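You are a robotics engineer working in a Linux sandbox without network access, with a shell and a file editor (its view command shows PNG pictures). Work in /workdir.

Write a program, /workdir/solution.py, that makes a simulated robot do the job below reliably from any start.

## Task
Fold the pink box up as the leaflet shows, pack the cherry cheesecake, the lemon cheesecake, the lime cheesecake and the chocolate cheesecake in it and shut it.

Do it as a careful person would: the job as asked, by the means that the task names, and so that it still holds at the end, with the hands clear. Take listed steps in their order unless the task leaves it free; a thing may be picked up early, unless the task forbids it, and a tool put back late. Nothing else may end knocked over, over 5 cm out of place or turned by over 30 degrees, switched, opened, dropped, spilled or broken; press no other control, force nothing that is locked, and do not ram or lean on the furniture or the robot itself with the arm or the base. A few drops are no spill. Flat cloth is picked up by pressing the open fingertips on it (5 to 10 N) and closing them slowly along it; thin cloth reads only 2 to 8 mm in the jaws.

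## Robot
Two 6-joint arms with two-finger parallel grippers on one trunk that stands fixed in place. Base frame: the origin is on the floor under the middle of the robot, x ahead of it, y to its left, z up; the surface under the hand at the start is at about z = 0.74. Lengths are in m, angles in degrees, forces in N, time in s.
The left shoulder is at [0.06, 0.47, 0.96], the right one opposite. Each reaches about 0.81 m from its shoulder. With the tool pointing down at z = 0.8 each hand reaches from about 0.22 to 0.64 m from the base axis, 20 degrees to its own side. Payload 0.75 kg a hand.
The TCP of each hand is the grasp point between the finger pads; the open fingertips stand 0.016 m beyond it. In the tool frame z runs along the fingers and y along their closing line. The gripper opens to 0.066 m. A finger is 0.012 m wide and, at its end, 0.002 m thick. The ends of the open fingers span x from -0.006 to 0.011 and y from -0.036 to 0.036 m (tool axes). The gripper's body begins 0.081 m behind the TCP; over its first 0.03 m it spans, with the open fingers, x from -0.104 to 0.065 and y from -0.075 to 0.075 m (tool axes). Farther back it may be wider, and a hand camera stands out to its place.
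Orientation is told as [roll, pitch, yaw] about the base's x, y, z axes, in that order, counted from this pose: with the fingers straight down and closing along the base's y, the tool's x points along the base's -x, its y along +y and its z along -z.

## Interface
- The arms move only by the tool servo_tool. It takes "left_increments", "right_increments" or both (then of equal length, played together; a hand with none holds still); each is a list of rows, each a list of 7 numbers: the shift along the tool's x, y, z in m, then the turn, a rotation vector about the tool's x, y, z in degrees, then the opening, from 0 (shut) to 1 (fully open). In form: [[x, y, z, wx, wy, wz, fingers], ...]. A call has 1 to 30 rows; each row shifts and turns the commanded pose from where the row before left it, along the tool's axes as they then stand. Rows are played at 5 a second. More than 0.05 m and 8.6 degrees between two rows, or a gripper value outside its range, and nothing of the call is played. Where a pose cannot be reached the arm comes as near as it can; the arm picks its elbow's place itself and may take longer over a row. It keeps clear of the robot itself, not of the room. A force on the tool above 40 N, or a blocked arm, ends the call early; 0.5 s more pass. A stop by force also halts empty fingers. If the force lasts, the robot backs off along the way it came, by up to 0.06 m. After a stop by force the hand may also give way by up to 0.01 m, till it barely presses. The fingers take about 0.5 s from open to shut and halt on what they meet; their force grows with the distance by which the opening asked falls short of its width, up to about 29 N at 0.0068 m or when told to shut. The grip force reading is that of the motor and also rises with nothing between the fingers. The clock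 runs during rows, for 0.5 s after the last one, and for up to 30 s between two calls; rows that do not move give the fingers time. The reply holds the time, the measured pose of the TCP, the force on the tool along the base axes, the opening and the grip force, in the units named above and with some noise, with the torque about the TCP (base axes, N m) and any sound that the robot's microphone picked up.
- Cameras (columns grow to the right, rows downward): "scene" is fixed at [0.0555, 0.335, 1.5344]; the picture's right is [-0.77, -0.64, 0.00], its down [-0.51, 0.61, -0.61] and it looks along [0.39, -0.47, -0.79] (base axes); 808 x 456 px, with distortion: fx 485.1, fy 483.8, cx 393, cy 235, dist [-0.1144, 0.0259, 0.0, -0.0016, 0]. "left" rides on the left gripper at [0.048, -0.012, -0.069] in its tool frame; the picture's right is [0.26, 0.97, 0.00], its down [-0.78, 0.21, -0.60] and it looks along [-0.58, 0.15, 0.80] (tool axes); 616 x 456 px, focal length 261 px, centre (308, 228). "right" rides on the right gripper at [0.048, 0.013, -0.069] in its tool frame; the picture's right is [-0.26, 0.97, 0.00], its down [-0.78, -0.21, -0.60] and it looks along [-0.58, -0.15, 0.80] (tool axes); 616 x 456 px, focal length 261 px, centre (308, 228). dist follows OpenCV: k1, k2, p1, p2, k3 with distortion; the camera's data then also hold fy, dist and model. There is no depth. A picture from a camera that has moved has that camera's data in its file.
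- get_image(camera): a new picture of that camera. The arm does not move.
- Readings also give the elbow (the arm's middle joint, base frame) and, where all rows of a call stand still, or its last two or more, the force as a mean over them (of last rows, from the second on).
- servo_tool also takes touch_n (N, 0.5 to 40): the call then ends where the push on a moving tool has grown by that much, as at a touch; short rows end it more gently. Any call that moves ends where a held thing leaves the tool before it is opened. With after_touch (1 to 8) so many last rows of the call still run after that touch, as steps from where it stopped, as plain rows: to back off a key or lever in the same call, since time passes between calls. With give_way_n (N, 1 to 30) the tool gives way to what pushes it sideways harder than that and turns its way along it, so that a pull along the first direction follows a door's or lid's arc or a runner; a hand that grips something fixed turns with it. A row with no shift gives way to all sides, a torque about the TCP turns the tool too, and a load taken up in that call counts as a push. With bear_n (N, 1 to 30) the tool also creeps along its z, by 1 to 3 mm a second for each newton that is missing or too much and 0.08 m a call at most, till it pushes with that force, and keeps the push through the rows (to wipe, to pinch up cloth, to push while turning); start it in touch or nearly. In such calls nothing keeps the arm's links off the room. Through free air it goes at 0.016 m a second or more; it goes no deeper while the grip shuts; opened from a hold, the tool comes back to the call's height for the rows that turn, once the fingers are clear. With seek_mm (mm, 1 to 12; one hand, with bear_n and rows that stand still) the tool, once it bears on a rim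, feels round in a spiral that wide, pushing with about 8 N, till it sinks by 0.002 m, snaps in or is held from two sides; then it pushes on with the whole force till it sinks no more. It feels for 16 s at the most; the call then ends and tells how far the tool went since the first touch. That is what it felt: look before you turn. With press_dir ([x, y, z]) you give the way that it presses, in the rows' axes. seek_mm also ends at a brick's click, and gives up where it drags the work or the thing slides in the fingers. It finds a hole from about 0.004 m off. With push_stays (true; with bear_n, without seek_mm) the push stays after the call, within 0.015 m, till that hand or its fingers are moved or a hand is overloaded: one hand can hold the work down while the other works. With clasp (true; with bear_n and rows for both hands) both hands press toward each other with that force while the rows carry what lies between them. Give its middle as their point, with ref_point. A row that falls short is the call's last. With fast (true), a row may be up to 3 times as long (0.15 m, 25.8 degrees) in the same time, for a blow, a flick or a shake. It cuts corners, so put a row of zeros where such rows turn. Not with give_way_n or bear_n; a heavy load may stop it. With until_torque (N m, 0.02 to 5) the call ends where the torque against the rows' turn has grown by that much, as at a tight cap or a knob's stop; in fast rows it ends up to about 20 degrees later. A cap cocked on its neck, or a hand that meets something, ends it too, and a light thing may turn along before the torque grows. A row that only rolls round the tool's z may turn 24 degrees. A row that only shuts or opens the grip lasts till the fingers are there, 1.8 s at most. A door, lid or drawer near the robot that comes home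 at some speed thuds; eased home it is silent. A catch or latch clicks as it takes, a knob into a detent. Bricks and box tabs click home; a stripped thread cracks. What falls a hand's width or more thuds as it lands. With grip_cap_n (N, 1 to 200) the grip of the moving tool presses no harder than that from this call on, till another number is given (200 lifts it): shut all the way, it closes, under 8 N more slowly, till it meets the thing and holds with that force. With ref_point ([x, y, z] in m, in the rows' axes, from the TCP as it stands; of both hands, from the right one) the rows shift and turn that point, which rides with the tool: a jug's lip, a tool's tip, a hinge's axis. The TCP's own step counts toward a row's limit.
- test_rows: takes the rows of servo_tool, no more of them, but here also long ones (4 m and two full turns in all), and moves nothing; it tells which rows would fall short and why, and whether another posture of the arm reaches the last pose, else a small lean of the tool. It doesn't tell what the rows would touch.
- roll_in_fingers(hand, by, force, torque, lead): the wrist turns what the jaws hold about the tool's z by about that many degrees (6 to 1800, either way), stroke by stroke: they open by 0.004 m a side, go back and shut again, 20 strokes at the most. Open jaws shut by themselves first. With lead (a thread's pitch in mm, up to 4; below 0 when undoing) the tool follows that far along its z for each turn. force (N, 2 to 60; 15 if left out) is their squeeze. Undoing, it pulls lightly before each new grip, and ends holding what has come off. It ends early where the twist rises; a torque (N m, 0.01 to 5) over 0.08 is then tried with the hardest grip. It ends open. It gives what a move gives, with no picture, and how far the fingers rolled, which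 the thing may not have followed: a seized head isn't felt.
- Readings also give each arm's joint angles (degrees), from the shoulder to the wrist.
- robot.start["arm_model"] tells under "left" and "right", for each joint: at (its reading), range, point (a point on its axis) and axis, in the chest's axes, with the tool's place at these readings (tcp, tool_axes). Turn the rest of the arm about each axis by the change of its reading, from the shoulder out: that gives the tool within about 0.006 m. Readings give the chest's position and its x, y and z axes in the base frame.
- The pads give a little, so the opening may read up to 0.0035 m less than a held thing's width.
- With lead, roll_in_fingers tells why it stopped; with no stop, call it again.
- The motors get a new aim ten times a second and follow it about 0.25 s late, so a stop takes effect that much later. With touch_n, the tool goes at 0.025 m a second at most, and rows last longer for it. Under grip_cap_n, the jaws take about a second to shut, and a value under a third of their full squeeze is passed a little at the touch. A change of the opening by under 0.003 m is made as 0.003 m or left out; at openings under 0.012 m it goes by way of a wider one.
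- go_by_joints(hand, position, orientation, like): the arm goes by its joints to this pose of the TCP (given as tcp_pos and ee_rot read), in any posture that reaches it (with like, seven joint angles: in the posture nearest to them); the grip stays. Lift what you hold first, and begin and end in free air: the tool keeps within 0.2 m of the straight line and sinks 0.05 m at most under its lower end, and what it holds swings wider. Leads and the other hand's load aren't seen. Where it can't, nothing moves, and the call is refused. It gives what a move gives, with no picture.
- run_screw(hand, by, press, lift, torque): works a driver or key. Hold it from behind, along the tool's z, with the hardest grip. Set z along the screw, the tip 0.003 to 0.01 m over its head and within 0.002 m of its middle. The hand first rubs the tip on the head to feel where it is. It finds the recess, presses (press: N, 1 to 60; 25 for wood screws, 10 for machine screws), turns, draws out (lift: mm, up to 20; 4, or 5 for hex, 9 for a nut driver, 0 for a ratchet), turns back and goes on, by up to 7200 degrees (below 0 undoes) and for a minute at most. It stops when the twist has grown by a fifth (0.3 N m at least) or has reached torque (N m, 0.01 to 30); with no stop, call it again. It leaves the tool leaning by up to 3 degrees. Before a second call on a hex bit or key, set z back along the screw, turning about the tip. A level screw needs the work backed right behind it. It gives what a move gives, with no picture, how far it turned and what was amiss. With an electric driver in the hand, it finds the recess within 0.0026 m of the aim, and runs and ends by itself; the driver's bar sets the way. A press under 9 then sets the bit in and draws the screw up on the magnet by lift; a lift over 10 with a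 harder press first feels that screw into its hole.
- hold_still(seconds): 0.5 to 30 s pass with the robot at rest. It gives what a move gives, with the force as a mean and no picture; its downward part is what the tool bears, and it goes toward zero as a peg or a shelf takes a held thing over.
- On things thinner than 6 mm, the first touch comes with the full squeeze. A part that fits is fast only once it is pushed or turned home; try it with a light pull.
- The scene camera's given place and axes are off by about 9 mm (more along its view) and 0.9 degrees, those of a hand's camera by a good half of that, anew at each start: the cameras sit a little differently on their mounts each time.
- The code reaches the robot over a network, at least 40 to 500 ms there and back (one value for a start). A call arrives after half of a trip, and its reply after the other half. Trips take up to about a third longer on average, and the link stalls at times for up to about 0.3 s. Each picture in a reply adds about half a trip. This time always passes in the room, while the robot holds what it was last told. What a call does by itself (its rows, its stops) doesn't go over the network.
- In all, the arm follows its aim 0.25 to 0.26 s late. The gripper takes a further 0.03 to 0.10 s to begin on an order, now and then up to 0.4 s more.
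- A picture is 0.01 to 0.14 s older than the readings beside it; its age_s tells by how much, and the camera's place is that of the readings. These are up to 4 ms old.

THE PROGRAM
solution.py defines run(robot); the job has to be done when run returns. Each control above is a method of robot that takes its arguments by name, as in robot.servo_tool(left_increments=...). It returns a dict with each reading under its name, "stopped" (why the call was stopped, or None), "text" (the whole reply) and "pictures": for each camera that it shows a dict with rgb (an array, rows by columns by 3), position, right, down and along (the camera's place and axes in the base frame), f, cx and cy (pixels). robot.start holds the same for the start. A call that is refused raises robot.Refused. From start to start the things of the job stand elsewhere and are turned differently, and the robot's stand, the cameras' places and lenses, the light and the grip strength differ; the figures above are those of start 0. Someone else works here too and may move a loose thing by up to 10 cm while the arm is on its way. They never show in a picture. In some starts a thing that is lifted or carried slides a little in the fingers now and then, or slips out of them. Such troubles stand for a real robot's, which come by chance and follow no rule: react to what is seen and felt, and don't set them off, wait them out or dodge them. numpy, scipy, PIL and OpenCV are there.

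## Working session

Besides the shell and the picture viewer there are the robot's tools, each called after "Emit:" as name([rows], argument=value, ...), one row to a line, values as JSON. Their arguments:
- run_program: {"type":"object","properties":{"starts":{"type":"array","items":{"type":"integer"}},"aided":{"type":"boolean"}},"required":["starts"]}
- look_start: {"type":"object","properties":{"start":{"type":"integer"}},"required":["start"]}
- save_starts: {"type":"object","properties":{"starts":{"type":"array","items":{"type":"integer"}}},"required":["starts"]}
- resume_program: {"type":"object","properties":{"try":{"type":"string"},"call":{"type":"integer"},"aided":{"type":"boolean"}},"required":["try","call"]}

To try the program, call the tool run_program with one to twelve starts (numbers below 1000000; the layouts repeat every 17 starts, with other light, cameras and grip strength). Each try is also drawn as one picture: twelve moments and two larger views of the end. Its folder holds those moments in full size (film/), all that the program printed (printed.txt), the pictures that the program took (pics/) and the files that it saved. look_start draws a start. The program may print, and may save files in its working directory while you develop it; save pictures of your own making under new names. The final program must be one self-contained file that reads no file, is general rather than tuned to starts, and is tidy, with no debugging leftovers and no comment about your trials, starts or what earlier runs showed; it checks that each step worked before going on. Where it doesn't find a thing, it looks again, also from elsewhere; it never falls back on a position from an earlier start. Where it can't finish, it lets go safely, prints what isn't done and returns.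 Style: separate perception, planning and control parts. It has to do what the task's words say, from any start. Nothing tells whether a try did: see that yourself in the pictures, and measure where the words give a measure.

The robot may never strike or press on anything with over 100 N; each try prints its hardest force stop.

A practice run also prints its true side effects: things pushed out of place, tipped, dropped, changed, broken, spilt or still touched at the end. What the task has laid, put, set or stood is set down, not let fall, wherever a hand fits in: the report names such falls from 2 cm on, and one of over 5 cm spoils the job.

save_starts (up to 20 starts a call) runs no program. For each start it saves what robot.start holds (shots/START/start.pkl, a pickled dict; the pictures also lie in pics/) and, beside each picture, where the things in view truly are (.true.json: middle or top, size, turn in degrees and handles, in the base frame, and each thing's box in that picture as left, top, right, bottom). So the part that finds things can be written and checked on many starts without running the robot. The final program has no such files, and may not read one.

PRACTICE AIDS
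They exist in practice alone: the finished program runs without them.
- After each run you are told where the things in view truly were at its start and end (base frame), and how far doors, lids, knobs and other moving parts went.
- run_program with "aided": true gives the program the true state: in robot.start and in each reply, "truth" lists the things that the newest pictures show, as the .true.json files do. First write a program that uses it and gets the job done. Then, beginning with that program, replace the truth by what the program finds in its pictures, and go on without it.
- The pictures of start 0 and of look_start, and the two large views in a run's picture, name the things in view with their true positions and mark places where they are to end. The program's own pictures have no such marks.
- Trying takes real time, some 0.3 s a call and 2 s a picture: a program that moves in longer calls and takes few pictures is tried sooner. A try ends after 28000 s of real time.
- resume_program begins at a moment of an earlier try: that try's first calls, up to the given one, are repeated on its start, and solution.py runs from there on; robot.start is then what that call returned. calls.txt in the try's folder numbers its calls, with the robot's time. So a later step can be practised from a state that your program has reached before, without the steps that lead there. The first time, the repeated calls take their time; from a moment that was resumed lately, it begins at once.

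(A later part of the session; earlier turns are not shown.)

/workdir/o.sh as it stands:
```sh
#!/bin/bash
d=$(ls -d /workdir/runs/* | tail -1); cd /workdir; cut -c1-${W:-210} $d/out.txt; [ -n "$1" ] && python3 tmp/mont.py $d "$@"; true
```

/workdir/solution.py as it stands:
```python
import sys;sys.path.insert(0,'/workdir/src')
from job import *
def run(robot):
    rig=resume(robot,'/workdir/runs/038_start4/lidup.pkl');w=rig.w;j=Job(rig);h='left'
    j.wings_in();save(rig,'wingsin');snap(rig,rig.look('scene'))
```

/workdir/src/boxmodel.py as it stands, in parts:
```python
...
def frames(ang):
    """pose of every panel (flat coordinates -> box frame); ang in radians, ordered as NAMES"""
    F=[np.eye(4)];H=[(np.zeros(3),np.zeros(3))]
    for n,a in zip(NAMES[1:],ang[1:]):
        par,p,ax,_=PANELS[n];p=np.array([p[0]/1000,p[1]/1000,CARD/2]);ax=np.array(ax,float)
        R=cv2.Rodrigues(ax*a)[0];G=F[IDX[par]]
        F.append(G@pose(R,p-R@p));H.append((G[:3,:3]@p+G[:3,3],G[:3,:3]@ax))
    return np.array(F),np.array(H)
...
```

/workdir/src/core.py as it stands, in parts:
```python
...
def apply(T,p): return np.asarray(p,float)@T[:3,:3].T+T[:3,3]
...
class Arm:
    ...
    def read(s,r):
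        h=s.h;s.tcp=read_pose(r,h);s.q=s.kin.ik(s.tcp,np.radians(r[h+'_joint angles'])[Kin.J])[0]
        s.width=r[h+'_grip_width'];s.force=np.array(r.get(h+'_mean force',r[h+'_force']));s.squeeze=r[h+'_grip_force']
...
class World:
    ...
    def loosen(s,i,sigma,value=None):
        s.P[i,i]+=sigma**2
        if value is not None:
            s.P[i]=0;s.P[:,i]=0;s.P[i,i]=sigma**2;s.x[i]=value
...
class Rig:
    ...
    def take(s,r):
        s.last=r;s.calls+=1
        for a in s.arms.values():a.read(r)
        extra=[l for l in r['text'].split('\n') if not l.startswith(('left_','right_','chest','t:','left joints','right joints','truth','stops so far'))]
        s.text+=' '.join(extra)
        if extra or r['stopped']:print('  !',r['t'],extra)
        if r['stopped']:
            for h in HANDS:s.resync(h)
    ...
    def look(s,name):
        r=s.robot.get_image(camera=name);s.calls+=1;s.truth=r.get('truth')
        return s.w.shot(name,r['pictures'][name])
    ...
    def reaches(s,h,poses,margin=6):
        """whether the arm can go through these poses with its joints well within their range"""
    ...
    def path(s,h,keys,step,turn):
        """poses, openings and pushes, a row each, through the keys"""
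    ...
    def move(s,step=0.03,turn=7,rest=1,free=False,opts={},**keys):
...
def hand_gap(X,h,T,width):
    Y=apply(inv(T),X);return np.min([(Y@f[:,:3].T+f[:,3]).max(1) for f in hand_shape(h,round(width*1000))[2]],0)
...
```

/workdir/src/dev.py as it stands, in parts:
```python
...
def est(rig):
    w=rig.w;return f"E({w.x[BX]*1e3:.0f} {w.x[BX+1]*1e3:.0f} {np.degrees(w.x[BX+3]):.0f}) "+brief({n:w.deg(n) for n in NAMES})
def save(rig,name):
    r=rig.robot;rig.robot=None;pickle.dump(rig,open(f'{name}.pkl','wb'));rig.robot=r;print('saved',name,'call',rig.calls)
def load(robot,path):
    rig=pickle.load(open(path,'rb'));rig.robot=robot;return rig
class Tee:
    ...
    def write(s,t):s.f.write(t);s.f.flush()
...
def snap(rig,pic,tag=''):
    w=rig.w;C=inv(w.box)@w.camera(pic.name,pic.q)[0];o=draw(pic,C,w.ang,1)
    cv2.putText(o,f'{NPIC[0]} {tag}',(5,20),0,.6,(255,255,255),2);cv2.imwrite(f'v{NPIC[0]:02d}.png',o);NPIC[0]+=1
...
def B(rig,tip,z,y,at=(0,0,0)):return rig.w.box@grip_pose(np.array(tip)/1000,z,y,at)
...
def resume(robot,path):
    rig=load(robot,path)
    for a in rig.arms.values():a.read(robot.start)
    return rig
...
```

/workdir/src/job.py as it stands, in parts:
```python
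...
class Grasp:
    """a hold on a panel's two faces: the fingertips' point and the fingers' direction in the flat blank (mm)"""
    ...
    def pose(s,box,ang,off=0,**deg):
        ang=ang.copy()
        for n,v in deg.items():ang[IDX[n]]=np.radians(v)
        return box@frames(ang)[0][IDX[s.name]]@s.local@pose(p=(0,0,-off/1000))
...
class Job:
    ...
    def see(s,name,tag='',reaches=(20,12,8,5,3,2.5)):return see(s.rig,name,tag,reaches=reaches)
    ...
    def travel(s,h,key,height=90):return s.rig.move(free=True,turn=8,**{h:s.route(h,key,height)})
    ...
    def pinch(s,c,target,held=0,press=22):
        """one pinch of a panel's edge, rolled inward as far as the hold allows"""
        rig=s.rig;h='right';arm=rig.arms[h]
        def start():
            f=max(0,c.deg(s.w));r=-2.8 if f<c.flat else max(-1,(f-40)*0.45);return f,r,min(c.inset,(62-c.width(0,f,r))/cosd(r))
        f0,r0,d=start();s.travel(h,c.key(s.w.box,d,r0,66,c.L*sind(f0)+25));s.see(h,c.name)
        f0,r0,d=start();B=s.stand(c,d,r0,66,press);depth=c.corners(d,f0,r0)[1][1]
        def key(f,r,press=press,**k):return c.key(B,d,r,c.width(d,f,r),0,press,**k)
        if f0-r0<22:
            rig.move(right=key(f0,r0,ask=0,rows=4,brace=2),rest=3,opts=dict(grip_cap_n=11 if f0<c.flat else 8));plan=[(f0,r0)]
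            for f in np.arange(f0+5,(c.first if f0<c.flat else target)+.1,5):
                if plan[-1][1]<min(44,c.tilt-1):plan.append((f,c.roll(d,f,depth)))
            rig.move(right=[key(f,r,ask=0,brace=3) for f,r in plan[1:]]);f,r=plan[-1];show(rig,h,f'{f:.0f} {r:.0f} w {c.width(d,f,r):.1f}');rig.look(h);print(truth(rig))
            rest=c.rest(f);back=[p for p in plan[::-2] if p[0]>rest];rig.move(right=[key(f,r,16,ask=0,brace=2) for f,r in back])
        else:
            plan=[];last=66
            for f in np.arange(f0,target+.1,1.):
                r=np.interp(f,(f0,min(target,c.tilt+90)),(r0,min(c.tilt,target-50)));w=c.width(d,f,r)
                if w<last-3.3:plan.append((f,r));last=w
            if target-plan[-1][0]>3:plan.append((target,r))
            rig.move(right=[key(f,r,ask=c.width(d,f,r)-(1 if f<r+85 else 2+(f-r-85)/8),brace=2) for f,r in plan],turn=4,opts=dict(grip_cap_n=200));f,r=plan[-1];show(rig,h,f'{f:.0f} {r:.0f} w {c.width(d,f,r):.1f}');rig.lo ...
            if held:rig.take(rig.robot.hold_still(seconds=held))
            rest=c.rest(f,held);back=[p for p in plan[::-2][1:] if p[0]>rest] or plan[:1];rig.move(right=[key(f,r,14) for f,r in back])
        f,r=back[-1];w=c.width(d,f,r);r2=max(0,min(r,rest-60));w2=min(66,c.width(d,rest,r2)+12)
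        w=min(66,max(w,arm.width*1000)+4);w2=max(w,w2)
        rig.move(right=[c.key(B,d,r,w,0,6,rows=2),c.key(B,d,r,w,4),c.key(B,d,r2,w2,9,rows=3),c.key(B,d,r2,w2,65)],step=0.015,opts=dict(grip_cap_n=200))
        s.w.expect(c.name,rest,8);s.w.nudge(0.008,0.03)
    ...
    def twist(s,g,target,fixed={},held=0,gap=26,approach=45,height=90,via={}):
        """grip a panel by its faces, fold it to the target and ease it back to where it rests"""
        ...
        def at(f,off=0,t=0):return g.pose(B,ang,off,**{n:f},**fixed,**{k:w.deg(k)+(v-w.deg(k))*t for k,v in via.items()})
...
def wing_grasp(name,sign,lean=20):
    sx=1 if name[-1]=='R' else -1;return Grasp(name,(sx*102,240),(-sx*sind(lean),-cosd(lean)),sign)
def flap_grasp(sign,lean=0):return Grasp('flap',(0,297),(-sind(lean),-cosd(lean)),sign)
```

```bash
cd /workdir; cat src/dev.py src/cakes.py; cat tmp/mont.py; cat tmp/chk2.py; ./o.sh; ls runs/039_start4 runs/039_start4/*/ | head -60
```

```text
from core import *
import sys
np.set_printoptions(precision=1,suppress=True,linewidth=200)
SHORT={'pink box right side':'sideR','pink box left side':'sideL','pink box right back ear':'bearR','pink box left back ear':'bearL','pink box right front ear':'fearR','pink box left front ear':'fearL','pink box back wall':'back','pink box front wall':'front','pink box inner wall':'inner','pink box wall top':'top','pink box lid':'lid','pink box lid flap':'flap','pink box right lid wing':'wingR','pink box left lid wing':'wingL'}
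AB=dict(sideR='sR',sideL='sL',bearR='bR',bearL='bL',fearR='fR',fearL='fL',wingR='wR',wingL='wL',front='F',top='T',inner='I',back='B',lid='L',flap='P')
def brief(o):return ' '.join(f'{AB[n]}{o[n]:.0f}' for n in AB if n in o and abs(o[n])>2)
def truth(rig,tr=None):
    tr=tr or rig.truth or [];o={SHORT[t['name']]:t['now'] for t in tr if t['name'] in SHORT}
    b=[t for t in tr if t['name']=='pink box']
    return (f"T({b[0]['centre'][0]*1e3:.0f} {b[0]['centre'][1]*1e3:.0f} {b[0]['yaw']%360:.0f}{' tilt %d'%b[0]['tilt'] if b[0]['tilt'] else ''}) " if b else 'T ')+brief(o)
def est(rig):
    w=rig.w;return f"E({w.x[BX]*1e3:.0f} {w.x[BX+1]*1e3:.0f} {np.degrees(w.x[BX+3]):.0f}) "+brief({n:w.deg(n) for n in NAMES})
def save(rig,name):
    r=rig.robot;rig.robot=None;pickle.dump(rig,open(f'{name}.pkl','wb'));rig.robot=r;print('saved',name,'call',rig.calls)
def load(robot,path):
    rig=pickle.load(open(path,'rb'));rig.robot=robot;return rig
class Tee:
    def __init__(s):s.f=open('out.txt','w')
    def write(s,t):s.f.write(t);s.f.flush()
    def flush(s):pass
if '/runs/' in os.getcwd():sys.stdout=Tee()
NPIC=[0]
def snap(rig,pic,tag=''):
    w=rig.w;C=inv(w.box)@w.camera(pic.name,pic.q)[0];o=draw(pic,C,w.ang,1)
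    cv2.putText(o,f'{NPIC[0]} {tag}',(5,20),0,.6,(255,255,255),2);cv2.imwrite(f'v{NPIC[0]:02d}.png',o);NPIC[0]+=1
def see(rig,name,tag='',fit=True,reaches=(12,8,5,3,2.5)):
    p=rig.look(name);cheat(rig);n=rig.w.fit_box([p],reaches) if fit else None;snap(rig,p,tag);print(NPIC[0]-1,tag,name[0],'%d/%d'%n if fit else '',est(rig) if fit else '','|',truth(rig));return p
def tipb(rig,h,at=(0,0,0)):return apply(inv(rig.w.box),apply(rig.w.tool(h),TIP+at))*1e3
def ints(v):return '['+' '.join('%.0f'%x for x in v)+']'
def show(rig,h,tag='',at=(0,0,0)):
    R=rig.w.box[:3,:3];print(' ',tag,h[0],'tip',ints(tipb(rig,h,at)),'err',ints(rig.error(h)@R*1e3),'F',ints(rig.arms[h].force@R),'w %.1f sq %.0f'%(rig.arms[h].width*1e3,rig.arms[h].squeeze))
def B(rig,tip,z,y,at=(0,0,0)):return rig.w.box@grip_pose(np.array(tip)/1000,z,y,at)
def survey(robot):
    st=robot.start;rig=Rig(robot,st);w=rig.w
    w.x[BX:BX+2]=0.43,-0.18;w.x[BX+3]=np.pi
    P=[w.shot(n,st['pictures'][n]) for n in('right','scene')]
    print('fingers',w.fit_fingers(P[0]));w.find_box(P);print(est(rig))
    print(w.fit_box(P,(30,20,12,8,5,3,2.5)),est(rig));rig.goal={h:w.tool(h) for h in HANDS}
    return rig
def resume(robot,path):
    rig=load(robot,path)
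    for a in rig.arms.values():a.read(robot.start)
    return rig
def cheat(rig):
    w=rig.w
    for t in rig.truth or []:
        if t['name'] in SHORT and abs(w.deg(SHORT[t['name']])-t['now'])>1:w.expect(SHORT[t['name']],t['now'],0.7)
        if t['name']=='pink box' and np.linalg.norm(np.array(t['centre'][:2])-w.x[BX:BX+2])>0.011:
            print('  cheat pose');w.loosen(BX,.01,t['centre'][0]);w.loosen(BX+1,.01,t['centre'][1]);w.loosen(BX+3,.05,np.radians(t['yaw']%360))
from core import *
CAKE_R,CAKE_H,RIM_R,BOARD_H=0.024,0.0235,0.0228,0.01
def plan_view(pic,C,z,lo,hi,res):
    """log colours of a picture on a level plane, indexed by x and y, and where the plane is in view"""
    x,y=(np.arange(a,b,res) for a,b in zip(lo,hi));G=np.stack(np.meshgrid(x,y,[z],indexing='ij'),-1)[:,:,0]
    X=apply(inv(C),G);uv=pic.pixel(X);ok=(X[...,2]>0.02)&pic.inside(uv)&(np.abs(X[...,:2]).max(-1)<1.3*X[...,2])
    return G[...,:2],np.log(pic.at(pic.soft,uv)+6),ok&(pic.at(pic.robot.astype(np.float32),uv)<0.5)
def find_cakes(pic,C,z,lo=(0.2,-0.25),hi=(0.7,0.32),res=0.001):
    """(score, middle, topping colour) of each cream ring at this height"""
    G,L,ok=plan_view(pic,C,z,lo,hi,res);g=cv2.GaussianBlur(L[...,1],(0,0),0.8);b=cv2.GaussianBlur(L[...,2],(0,0),2);n=32
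    g,b,ok=(np.pad(a,n) for a in(g,b,ok));h,w=L.shape[:2]
    def at(a,r,t):i,j=n+round(r*np.cos(t)),n+round(r*np.sin(t));return a[i:i+h:2,j:j+w:2]
    total=0;count=0
    for t in np.arange(24)*np.pi/12:
        ring=np.max([at(g,r,t) for r in(19,21,23)],0);out=np.min([at(g,r,t) for r in(25,27,29)],0);v=at(ok,20,t)&at(ok,28,t)
        blue=np.max([at(b,r,t) for r in(19,21,23)],0)-at(b,11,t)
        total=total+v*np.clip(np.minimum(ring-out,blue)/0.25,-1,1);count=count+v
    score=cv2.GaussianBlur((total/np.maximum(count,20)).astype(np.float32),(0,0),1);found=[]
    while score.max()>0.5:
        i,j=np.unravel_index(score.argmax(),score.shape);top=np.median(L[max(0,2*i-9):2*i+10,max(0,2*j-9):2*j+10].reshape(-1,3),0)
        ring=np.median([L[np.clip(2*i+round(20.5*np.cos(t)),0,h-1),np.clip(2*j+round(20.5*np.sin(t)),0,w-1)] for t in np.arange(24)*np.pi/12],0)
        found.append((float(score[i,j]),G[2*i,2*j],top-ring));cv2.circle(score,(int(j),int(i)),20,0,-1)
    return found
def find_board(views,res=0.004):
    """middle and turn of the blue-grey board"""
    E=0
    for pic,C in views:
        G,L,ok=plan_view(pic,C,TABLE+BOARD_H,(0.15,-0.2),(0.72,0.36),res);ok&=L[...,1]>np.median(L[...,1][ok])-0.7 if ok.any() else ok
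        blue=2*L[...,2]-L[...,0]-L[...,1]-3*np.maximum(0,L[...,0]+L[...,2]-2*L[...,1]-0.15)
        if ok.sum()>3000:E=E+ok*np.clip((blue-np.percentile(blue[ok],35)-0.75)/0.3,-1,1)
    best=(-1,None,None);u=np.arange(-48,49)*res;X,Y=np.meshgrid(u,u,indexing='ij')
    for a in np.radians(np.arange(-60,61,2)):
        d=np.maximum(np.abs(X*np.cos(a)+Y*np.sin(a))-0.16,np.abs(Y*np.cos(a)-X*np.sin(a))-0.05);K=(d<0)*1.0-(d>0)*(d<0.016)
        S=cv2.filter2D(np.float32(E),-1,np.float32(K/np.sum(d<0)),borderType=cv2.BORDER_CONSTANT);i=np.unravel_index(S.argmax(),S.shape)
        if S[i]>best[0]:best=(float(S[i]),G[i],a)
    return best
def flavour(tint):
    """which cake has a topping of this colour, relative to its cream"""
    known={'cherry':(-0.25,-1.15,-1.0),'lemon':(0,-0.1,-1.25),'lime':(-0.5,-0.25,-1.2),'chocolate':(-1.1,-1.35,-1.4)}
    f=lambda c:np.array([2*(c[0]-c[1]),c[0]])
    return min(known,key=lambda k:np.linalg.norm(f(known[k])-f(tint)))
def fit_rim(pic,C,top,up=np.array([0,0,1.]),height=0.004):
    """middle of a cake's top from the edge of its cream, and the share of the edge that was seen"""
    a=unit(np.cross(up,[1,0,0]));t=np.arange(60)*np.pi/30;D=np.cos(t)[:,None]*a+np.sin(t)[:,None]*np.cross(up,a);p=np.array(top,float);V=inv(C)
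    green=np.ascontiguousarray(pic.soft[...,1]);W=np.diag(1/np.array([0.02,0.02,height])**2)
    for reach in(0.004,0.003,0.002,0.0015):
        r=np.arange(-reach-.001,reach+.00101,0.00025);uv=pic.pixel(apply(V,p+(RIM_R+r)[None,:,None]*D[:,None]));g=pic.at(green,uv)
        drop=(g[:,:-4]-g[:,4:])/(g.max(1,keepdims=True)+10);j=drop.argmax(1);k=np.arange(60);near=np.abs(np.arange(drop.shape[1])-j[:,None])<=3
        wt=np.clip(drop,0,None)**2*near+1e-9;off=wt@r[2:-2]/wt.sum(1)
        ok=(drop[k,j]>0.08)&pic.inside(uv).all(1)&(pic.at(pic.robot.astype(np.float32),uv).max(1)<0.5)
        ray=p+RIM_R*D-C[:3,3];J=D-up*(np.sum(ray*D,1)/(ray@up))[:,None];d=np.zeros(3)
        for it in range(5):
            u=ok/(1+((off-J@d)/(reach/3))**2)**2/0.001**2;d=np.linalg.solve(J.T@(J*u[:,None])+W,J.T@(u*off)-W@(p-top))
        p+=d
    return p,float(np.mean(ok&(np.abs(off-J@d)<0.0006)))
import sys,glob,cv2,numpy as np
d=sys.argv[1];fs=sorted(glob.glob(d+'/v*.png'))
if len(sys.argv)>2 and sys.argv[2]!='all':fs=[fs[i] for i in eval('list(np.r_['+sys.argv[2]+'])') if i<len(fs)]
sc=float(sys.argv[3]) if len(sys.argv)>3 else 0.75;n=int(sys.argv[4]) if len(sys.argv)>4 else 4
ims=[]
for f in fs:
    im=cv2.imread(f)
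    if im.shape[1]>616:
        t=im[:30,:300].copy();im=im[:,96:712].copy();im[:30,:300]=t
    ims.append(cv2.resize(im,None,fx=sc,fy=sc,interpolation=cv2.INTER_AREA if sc<1 else cv2.INTER_CUBIC))
while len(ims)%n:ims.append(ims[0]*0)
cv2.imwrite('tmp/m1.png',np.vstack([np.hstack(ims[i:i+n]) for i in range(0,len(ims),n)]))
import sys;sys.path.insert(0,'/workdir/src')
from job import *
rig=load(None,'runs/037_start4/packed.pkl');w=rig.w;j=Job(rig);box=w.box
for L,W in((25,None),(25,62),(25,106),(45,106),(68,106),(68,None)):
    for n,v in dict(back=90,lid=L,wingL=W or 56,wingR=W or 56).items():w.expect(n,v,1)
    if L==68 and not W:w.expect('wingL',88,1);w.expect('wingR',88,1)
    kr=j.corner_key(box,L,W);kl=j.poke_key(box,L,W or 56,0 if W else 20);rig.goal=dict(left=kl.T,right=kr.T);rig.arms['left'].width=.06;rig.arms['right'].width=kr.width
    for h,k in(('right',kr),('left',kl)):
        X=apply(k.T,hand_shape(h,round(k.width*1000))[0])
        print(L,W,h,round(k.width*1e3),rig.reaches(h,[k.T]),ints(np.degrees(rig.posture(h,k.T))),gaps(rig,h,k.T,k.width),X[:,0].max().round(2),(box[:3,:3].T@k.T[:3,2]*100).round())
0 wing l 64/88 E(334 -99 180) sR89 sL89 bR89 bL90 fR90 fL90 wR55 wL55 F90 T75 I104 B90 L25 P46 | T(338 -96 181) sR88 sL89 bL90 wR56 wL56 T75 I104 B90 L26 P46
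  squeezed l tip [56 30 153] err [3 1 -1] F [2 -8 0] w 60.2 sq 0
  squeezed r tip [-59 26 142] err [-1 2 -2] F [7 6 -0] w 38.4 sq 0
  cheat pose
     T(335 -54 179) sR88 sL89 bR90 bL90 wR56 wL56 T75 B90 L19 P46
  40 l tip [51 52 140] err [-1 0 4] F [-2 10 -2] w 60.2 sq 0
  40 r tip [-55 44 128] err [1 -0 -1] F [7 7 1] w 38.1 sq 0
     T(335 -47 180) sR88 sL89 bR90 bL90 wR56 wL56 T75 B90 L33 P45
  55 l tip [50 35 118] err [-1 1 7] F [-3 9 1] w 60.1 sq 0
  55 r tip [-55 26 108] err [1 -0 2] F [7 8 4] w 37.7 sq 0
  cheat pose
     T(335 -40 183) sR88 sL89 bR90 bL90 wR51 wL51 T75 B91 L47 P45
  68 l tip [50 35 91] err [-2 0 4] F [1 2 3] w 59.9 sq 0
  68 r tip [-51 32 84] err [3 -3 2] F [7 5 4] w 38.1 sq 0
     T(335 -40 183) sR88 sL88 wR12 wL12 F90 T75 I104 B91 L71 P45
  released l tip [68 36 92] err [-1 -0 5] F [-1 6 -2] w 60.1 sq 0
  released r tip [-67 37 82] err [2 -1 -2] F [-6 -5 -1] w 64.1 sq 0
  cheat pose
     T(353 -45 187) sR88 sL88 wR16 wL16 F90 T75 I104 B90 L68 P45
  off l tip [86 -7 150] err [1 -1 4] F [-1 8 -2] w 60.2 sq 0
  off r tip [-46 36 144] err [4 0 0] F [-1 -1 -2] w 64.2 sq 0
     T(352 -44 186) sR88 sL88 bR90 bL89 wR30 wL22 T75 B74 L54 P45
saved wingsin call 439
runs/039_start4:
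calls.txt
film
film.png
out.txt
pics
printed.txt
solution.py
v00.png
v01.png
v02.png
v03.png
v04.png
v05.png
v06.png
v07.png
wingsin.pkl

runs/039_start4/film/:
00_747s.png
01_771s.png
02_771s.png
03_773s.png
04_775s.png
05_777s.png
06_777s.png
07_778s.png
08_780s.png
09_780s.png
10_780s.png
11_780s.png

runs/039_start4/pics/:
472_right.json
472_right.png
474_left.json
474_left.png
480_scene.json
480_scene.png
481_left.json
481_left.png
483_scene.json
483_scene.png
484_left.json
484_left.png
486_scene.json
486_scene.png
487_left.json
487_left.png
489_scene.json
489_scene.png
490_left.json
490_left.png
492_scene.json
492_scene.png
493_left.json
493_left.png
495_scene.json
495_scene.png
496_left.json
```

```bash
cd /workdir; ./o.sh all 0.75 4 >/dev/null; ls runs/039_start4/film; tail -30 runs/039_start4/printed.txt | cut -c1-300
```

```text
00_747s.png
01_771s.png
02_771s.png
03_773s.png
04_775s.png
05_777s.png
06_777s.png
07_778s.png
08_780s.png
09_780s.png
10_780s.png
11_780s.png
```

View /workdir/tmp/m1.png

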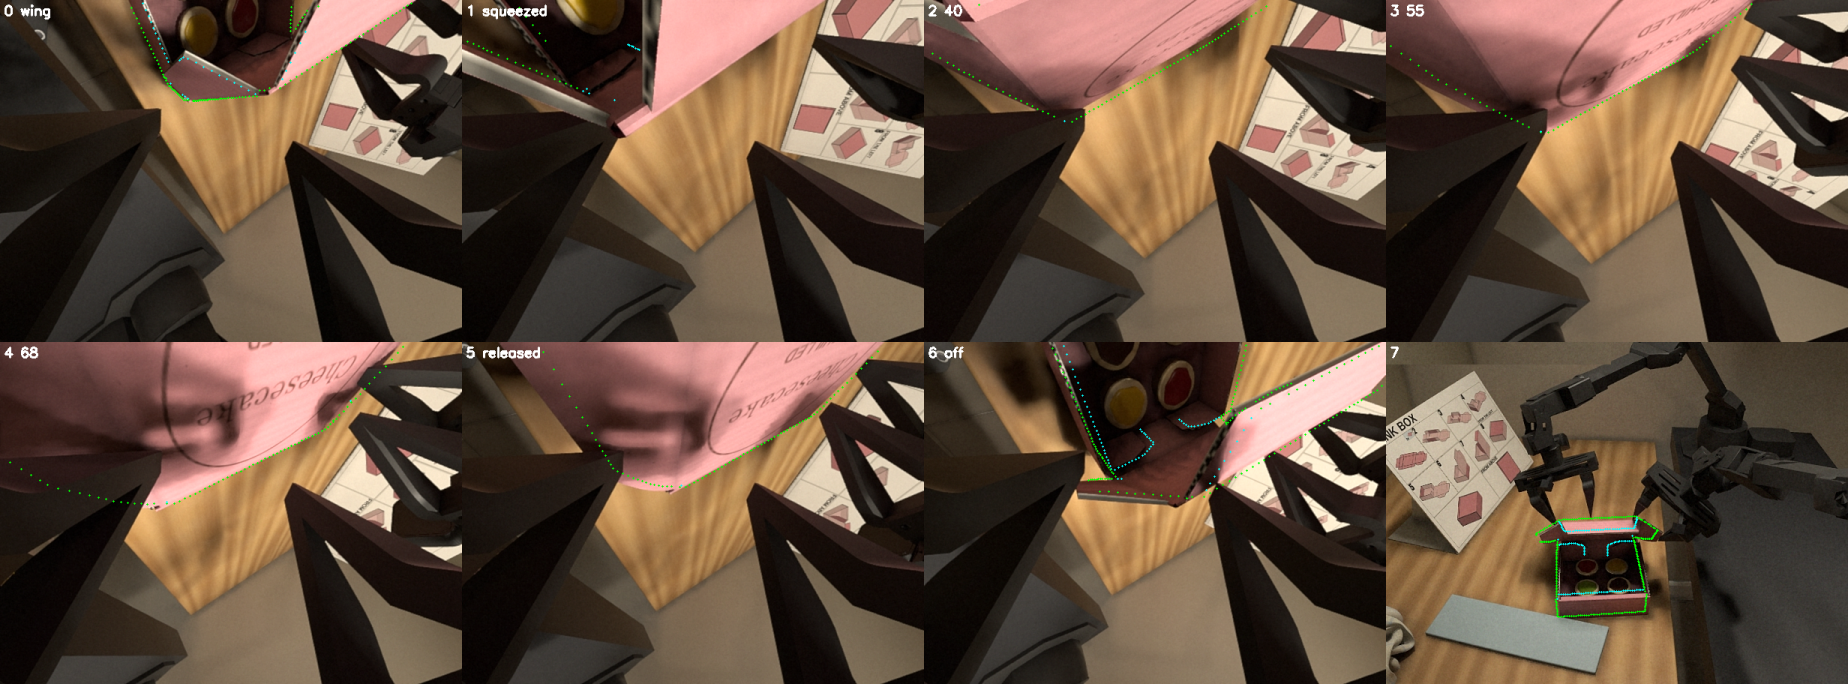

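View /workdir/runs/039_start4/film.png

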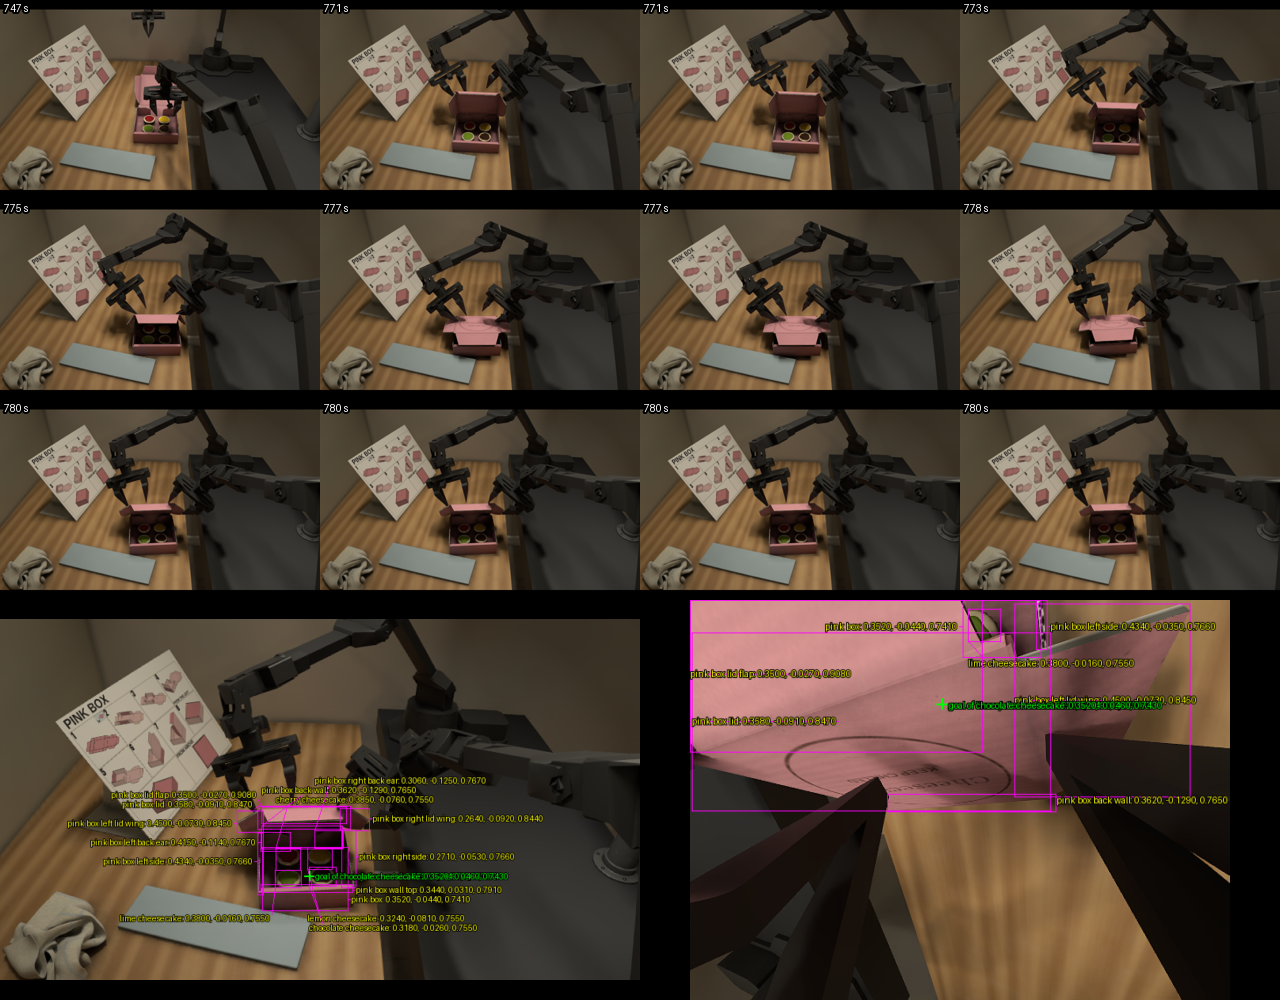

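```bash
cd /workdir; cat > tmp/chk3.py <<'E'
import sys;sys.path.insert(0,'/workdir/src')
from job import *
rig=load(None,'runs/035_start4/seen.pkl');w=rig.w;j=Job(rig);box=w.box;print(est(rig))
def dense(n):
    P=[]
    for i,N,c,q in PIECES:
        if NAMES[i]==n:
            G=np.mgrid[-.13:.13:.002,-.2:.33:.002].reshape(2,-1).T;G=np.c_[G,np.full(len(G),CARD)]
            P.append(G[((G@N.T-c)[:,:-2]<=0).all(1)])
    return np.vstack(P)
D={n:dense(n) for n in('lid','flap')}
for name,sign in(('wingR',1),('wingL',-1)):
  sx=1 if name=='wingR' else -1
  for d,y in((30,244),(33,247)):
    for lean in(10,20,30,40,60,90):
        g=Grasp(name,(sx*(77.1+d),y),(-sx*sind(lean),-cosd(lean)),sign);o=[]
        for th in(130,140,150,160):
            ang=w.ang.copy();ang[IDX[name]]=np.radians(th);F=frames(ang)[0];T=g.pose(box,ang)
            o.append('%d: %4.0f %4.0f'%(th,*[1e3*hand_gap(apply(box@F[IDX[n]],D[n]),'right',T,0.003).min() for n in D]))
        print(name,d,y,lean,' | '.join(o),[rig.reaches('right',[Grasp(name,(sx*(77.1+d),y),(-sx*sind(lean),-cosd(lean)),s).pose(box,w.ang,**{name:t}) for t in range(0,161,10)]) for s in(1,-1)])
E
python3 tmp/chk3.py; cat runs/036_start4/out.txt | cut -c1-200; cat runs/036_start4/solution.py
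```

```text
E(367 -123 183) sR89 sL89 bR89 bL89 fR90 fL90 F90 T76 I100 B36 L9
wingR 30 244 10 130:    3   -5 | 140:    0   -9 | 150:   -3  -11 | 160:   -5  -11 [True, False]
wingR 30 244 20 130:    7    0 | 140:    3   -4 | 150:   -0   -9 | 160:   -5  -12 [True, False]
wingR 30 244 30 130:   10    6 | 140:    6    1 | 150:    2   -4 | 160:   -4  -11 [True, False]
wingR 30 244 40 130:   12   11 | 140:    9    1 | 150:    4  -10 | 160:   -2  -10 [False, False]
wingR 30 244 60 130:   13   18 | 140:   11    4 | 150:   -3  -10 | 160:   -4  -18 [False, False]
wingR 30 244 90 130:   15   28 | 140:   13   16 | 150:   -2    7 | 160:  -17    6 [False, False]
wingR 33 247 10 130:    6   -4 | 140:    3   -7 | 150:   -1   -9 | 160:   -5  -11 [True, False]
wingR 33 247 20 130:    9    2 | 140:    5   -2 | 150:    1   -7 | 160:   -3  -11 [True, False]
wingR 33 247 30 130:   12    7 | 140:    8    2 | 150:    3   -3 | 160:   -2  -11 [True, False]
wingR 33 247 40 130:   14   12 | 140:   10    4 | 150:    6   -7 | 160:   -1   -7 [False, False]
wingR 33 247 60 130:   14   20 | 140:   12    6 | 150:   -1   -9 | 160:   -2  -18 [False, False]
wingR 33 247 90 130:   17   27 | 140:   14   18 | 150:   -1    4 | 160:  -14    4 [False, False]
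wingL 30 244 10 130:    3   -5 | 140:    0   -9 | 150:   -3  -11 | 160:   -5  -11 [False, True]
wingL 30 244 20 130:    7    0 | 140:    3   -4 | 150:   -0   -9 | 160:   -5  -12 [False, True]
wingL 30 244 30 130:   10    6 | 140:    6    1 | 150:    2   -4 | 160:   -4  -11 [False, True]
wingL 30 244 40 130:   12   11 | 140:    9    1 | 150:    4  -10 | 160:   -2  -10 [False, True]
wingL 30 244 60 130:   13   18 | 140:   11    4 | 150:   -3  -10 | 160:   -4  -18 [False, False]
wingL 30 244 90 130:   15   28 | 140:   13   16 | 150:   -2    7 | 160:  -17    6 [False, False]
wingL 33 247 10 130:    6   -4 | 140:    3   -7 | 150:   -1   -9 | 160:   -5  -11 [False, True]
wingL 33 247 20 130:    9    2 | 140:    5   -2 | 150:    1   -7 | 160:   -3  -11 [False, True]
wingL 33 247 30 130:   12    7 | 140:    8    2 | 150:    3   -3 | 160:   -2  -11 [False, True]
wingL 33 247 40 130:   14   12 | 140:   10    4 | 150:    6   -7 | 160:   -1   -7 [False, True]
wingL 33 247 60 130:   14   20 | 140:   12    6 | 150:   -1   -9 | 160:   -2  -18 [False, False]
wingL 33 247 90 130:   17   27 | 140:   14   18 | 150:   -1    4 | 160:  -14    4 [False, False]
0 wingR r 164/247 E(368 -122 183) sR89 sL89 bR89 bL89 fR90 fL90 F90 T76 I103 B36 L9 | T(373 -120 183) sR89 sL89 bR90 bL89 F90 T76 I103 B36
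  grip r tip [101 198 108] err [-1 -1 -1] F [-2 0 -1] w 2.0 sq 22
  112 r tip [69 182 124] err [1 -1 -1] F [2 -2 -0] w 2.1 sq 22
T(373 -120 183) sR89 sL89 bR90 bL89 wR109 F90 T76 I103 L10 P-8
2 wingL r 186/239 E(368 -120 183) sR89 sL89 bR89 bL89 fR90 fL90 wR57 F90 T76 I103 B35 L10 | T(373 -119 183) sR89 sL89 bR90 bL89 F90 T76 I103 B35
  grip r tip [-101 198 107] err [1 -0 -1] F [-4 -1 0] w 2.0 sq 22
  112 r tip [-69 182 125] err [-1 -0 0] F [-7 0 -2] w 2.1 sq 22
T(373 -119 183) sR89 sL89 bR90 bL89 wL110 F90 T76 I103 L6 P-11
saved wings call 314
4 flap r 102/128 E(370 -119 183) sR89 sL89 bR89 bL89 fR90 fL90 wR57 wL59 F90 T76 I103 B38 L7 | T(372 -119 183) sL89 bR90 bL89 fL90 F90 T76 I103 B38 L7
  grip r tip [-1 240 150] err [-1 1 0] F [-6 -0 -0] w 2.0 sq 22
  95 r tip [-1 258 86] err [-1 1 2] F [7 5 2] w 2.0 sq 22
T(372 -119 183) sL89 bL89 wR56 wL56 F90 T76 I103 B11 L11 P92
6 chain r 102/121 E(367 -123 182) sR89 sL89 bR89 bL89 fR90 fL90 wR57 wL58 F90 T76 I103 B29 L11 P46 | T(372 -119 183) sR89 sL89 bR90 bL89 F90 T76 I103 B29 L11 P46
7  l 17/26 E(365 -120 182) sR89 sL89 bR89 bL89 fR90 fL90 wR57 wL58 F90 T76 I103 B29 L10 P46 | T(372 -119 183) sR89 sL89 bR90 bL89 F90 T76 I103 B29 L11 P46
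saved flap call 325
import sys;sys.path.insert(0,'/workdir/src')
from job import *
def run(robot):
    rig=resume(robot,'/workdir/runs/035_start4/seen.pkl');w=rig.w;j=Job(rig);h='left'
    def chain():w.loosen(AN+IDX['back'],.08);w.loosen(AN+IDX['lid'],.06)
    j.twist(wing_grasp('wingR',1,10),112,height=230);chain()
    j.twist(wing_grasp('wingL',-1,8),112,height=230);chain();save(rig,'wings')
    j.twist(flap_grasp(1,10),95,height=230,via=dict(back=15,lid=5));chain()
    j.travel('right',Key(B(rig,(0,300,260),(0,-.6,-1),(-1,0,0)),0),260);j.see('right','chain',(40,30,20,12,8,5,3,2.5));j.see('left');save(rig,'flap');snap(rig,rig.look('scene'))
```

```bash
cd /workdir; python3 - <<'E'
s=open('src/job.py').read()
s=s.replace("return Grasp(name,(sx*102,240),(-sx*sind(lean),-cosd(lean)),sign)","return Grasp(name,(sx*109,246),(-sx*sind(lean),-cosd(lean)),sign)")
s=s.replace("        if held:rig.take(rig.robot.hold_still(seconds=held))\n        rig.move(right=[at(rest","        for t in range(0,held,30):rig.take(rig.robot.hold_still(seconds=min(30,held-t)))\n        rig.move(right=[at(rest")
open('src/job.py','w').write(s)
E
cat > solution.py <<'E'
import sys;sys.path.insert(0,'/workdir/src')
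from job import *
def run(robot):
    rig=resume(robot,'/workdir/runs/035_start4/seen.pkl');w=rig.w;j=Job(rig);h='left'
    def chain():w.loosen(AN+IDX['back'],.08);w.loosen(AN+IDX['lid'],.06)
    j.twist(wing_grasp('wingR',1,30),162,held=8,height=230);chain()
    j.twist(wing_grasp('wingL',-1,30),162,held=40,height=230);chain();save(rig,'wings')
    j.twist(flap_grasp(1,10),110,height=230,via=dict(back=8,lid=3));chain()
    j.travel('right',Key(B(rig,(0,300,260),(0,-.6,-1),(-1,0,0)),0),260);j.see('right','chain',(40,30,20,12,8,5,3,2.5));j.see('left');save(rig,'flap');snap(rig,rig.look('scene'))
E
```

```text
(no output)
```

Emit:
resume_program(try="035_start4", call=297, aided=true)

```text
start 4: the program ran to its end; ended at 682 s after 34 calls; force stops 0; side effects: cake box is still touched; picture: runs/040_start4/film.png
truly, at the start (base frame, m): pink box middle [0.416, -0.178, 0.741], turned -168.0 degrees; cherry cheesecake middle [0.618, 0.057, 0.762], turned 82.0 degrees; pink box inside top [0.417, -0.18, 0.743], turned -168.0 degrees; lemon cheesecake middle [0.539, 0.069, 0.762], turned 132.0 degrees; lime cheesecake middle [0.459, 0.08, 0.762], turned -178.0 degrees; chocolate cheesecake middle [0.38, 0.091, 0.762], turned -128.0 degrees; pink box right side middle [0.313, -0.2, 0.741], turned to -0.0 degrees (shut 90.0, open 0.0); pink box inner wall middle [0.383, -0.022, 0.741], turned to 0.0 degrees (shut 90.0, open 0.0); pink box right back ear middle [0.334, -0.301, 0.741], turned to 0.0 degrees (shut 90.0, open 0.0); cake board middle [0.499, 0.074, 0.745], turned 82.0 degrees; pink box back wall middle [0.438, -0.279, 0.741], turned to -0.0 degrees (shut 90.0, open 0.0); pink box wall top middle [0.389, -0.049, 0.741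], turned to -0.0 degrees (shut 90.0, open 0.0); pink box right front ear middle [0.291, -0.097, 0.741], turned to -0.0 degrees (shut 90.0, open 0.0); pink box front wall middle [0.395, -0.076, 0.741], turned to -0.0 degrees (shut 90.0, open 0.0); pink box left side middle [0.52, -0.156, 0.741], turned to -0.0 degrees (shut 90.0, open 0.0); pink box right lid wing middle [0.365, -0.399, 0.741], turned to 0.0 degrees (shut 90.0, open 0.0)
truly, at the end (base frame, m): pink box middle [0.373, -0.118, 0.741], turned -176.0 degrees; cherry cheesecake middle [0.618, 0.057, 0.762], turned 82.0 degrees; pink box inside top [0.373, -0.12, 0.743], turned -176.0 degrees; lemon cheesecake middle [0.539, 0.069, 0.762], turned 132.0 degrees; lime cheesecake middle [0.459, 0.08, 0.762], turned -178.0 degrees; chocolate cheesecake middle [0.38, 0.091, 0.762], turned -128.0 degrees; pink box inner wall middle [0.368, -0.046, 0.768], turned to 102.8 degrees (shut 90.0, open 0.0); pink box front wall middle [0.367, -0.039, 0.766], turned to 89.6 degrees (shut 90.0, open 0.0); pink box wall top middle [0.368, -0.043, 0.791], turned to 76.1 degrees (shut 90.0, open 0.0); pink box left side middle [0.455, -0.112, 0.766], turned to 88.6 degrees (shut 90.0, open 0.0); pink box right side middle [0.291, -0.124, 0.766], turned to 88.6 degrees (shut 90.0, open 0.0); pink box right back ear middle [0.324, -0.198, 0.767], turned to 89.8 degrees (shut 90.0, open 0.0); pink box left back ear middle [0.433, -0.19, 0.767], turned to 88.8 degrees (shut 90.0, open 0.0); pink box back wall middle [0.381, -0.221, 0.749], turned to 18.5 degrees (shut 90.0, open 0.0); pink box lid flap middle [0.392, -0.375, 0.848], turned to 54.9 degrees (shut 90.0, open 0.0); pink box lid middle [0.387, -0.309, 0.793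], turned to 10.2 degrees (shut 90.0, open 0.0)
truly, parts that move: pink box right side turns from 90 (shut) to 0 (open) degrees: -0 at the start, -0 to 88.8 on the way, 88.6 at the end; pink box inner wall turns from 90 (shut) to 0 (open) degrees: 0 at the start, 0 to 102.8 on the way, 102.8 at the end; pink box right back ear turns from 90 (shut) to 0 (open) degrees: 0 at the start, 0 to 89.9 on the way, 89.8 at the end; pink box back wall turns from 90 (shut) to 0 (open) degrees: -0 at the start, -0 to 37 on the way, 18.5 at the end; pink box wall top turns from 90 (shut) to 0 (open) degrees: -0 at the start, -0 to 76.3 on the way, 76.1 at the end; pink box right front ear turns from 90 (shut) to 0 (open) degrees: -0 at the start, -0 to -0 on the way, -0 at the end; pink box front wall turns from 90 (shut) to 0 (open) degrees: -0 at the start, -0 to 89.6 on the way, 89.6 at the end; pink box left side turns from 90 (shut) to 0 (open) degrees: -0 at the start, -0 to 88.8 on the way, 88.6 at the end
```

```bash
cd /workdir; ./o.sh all 0.75 4
```

```text
0 wingR r 129/182 E(367 -123 183) sR89 sL89 bR89 bL89 fR90 fL90 F90 T76 I103 B36 L9 | T(373 -120 183) sR89 sL89 bR90 bL89 F90 T76 I103 B36
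  grip r tip [106 200 114] err [-3 -3 1] F [-2 2 -0] w 2.2 sq 22
  162 r tip [48 196 119] err [2 1 -1] F [6 1 0] w 3.0 sq 22
T(373 -120 183) sR89 sL89 bR90 bL89 wR154 F90 T76 I103 L6 P-17
2 wingL r 121/150 E(373 -124 182) sR89 sL89 bR89 bL89 fR90 fL90 wR97 F90 T76 I103 B34 L10 | T(373 -119 183) sR89 sL89 bR90 bL89 F90 T76 I103 B35
  grip r tip [-107 204 111] err [2 0 0] F [-3 -2 -0] w 2.0 sq 22
  162 r tip [-50 197 121] err [-4 -0 3] F [1 3 4] w 3.0 sq 22
T(373 -119 184) sR89 sL89 bR90 bL89 wL155 F90 T76 I103 L6 P-18
saved wings call 318
4 flap r 123/135 E(373 -121 183) sR89 sL89 bR89 bL89 fR90 fL90 wR97 wL97 F90 T76 I103 B36 L7 P-7 | T(373 -118 184) sR89 sL89 bR90 bL89 F90 T76 I103 B34 L10 P-7
  grip r tip [1 244 143] err [1 -0 -0] F [-1 0 0] w 2.0 sq 22
  110 r tip [-2 261 56] err [-2 -1 1] F [7 2 2] w 2.2 sq 22
T(374 -118 185) sR89 sL89 bR90 wR92 wL94 F90 T76 I103 L10 P107
6 chain r 111/127 E(369 -117 183) sR89 sL89 bR89 bL89 fR90 fL90 wR96 wL97 F90 T76 I103 B19 L11 P55 | T(373 -118 184) sR89 sL89 bR90 bL89 F90 T76 I103 B18 L10 P55
7  l 52/79 E(368 -119 184) sR89 sL89 bR89 bL89 fR90 fL90 wR96 wL97 F90 T76 I103 B19 L11 P55 | T(373 -118 184) sR89 sL89 bR90 bL89 F90 T76 I103 B18 L10 P55
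saved flap call 330
```

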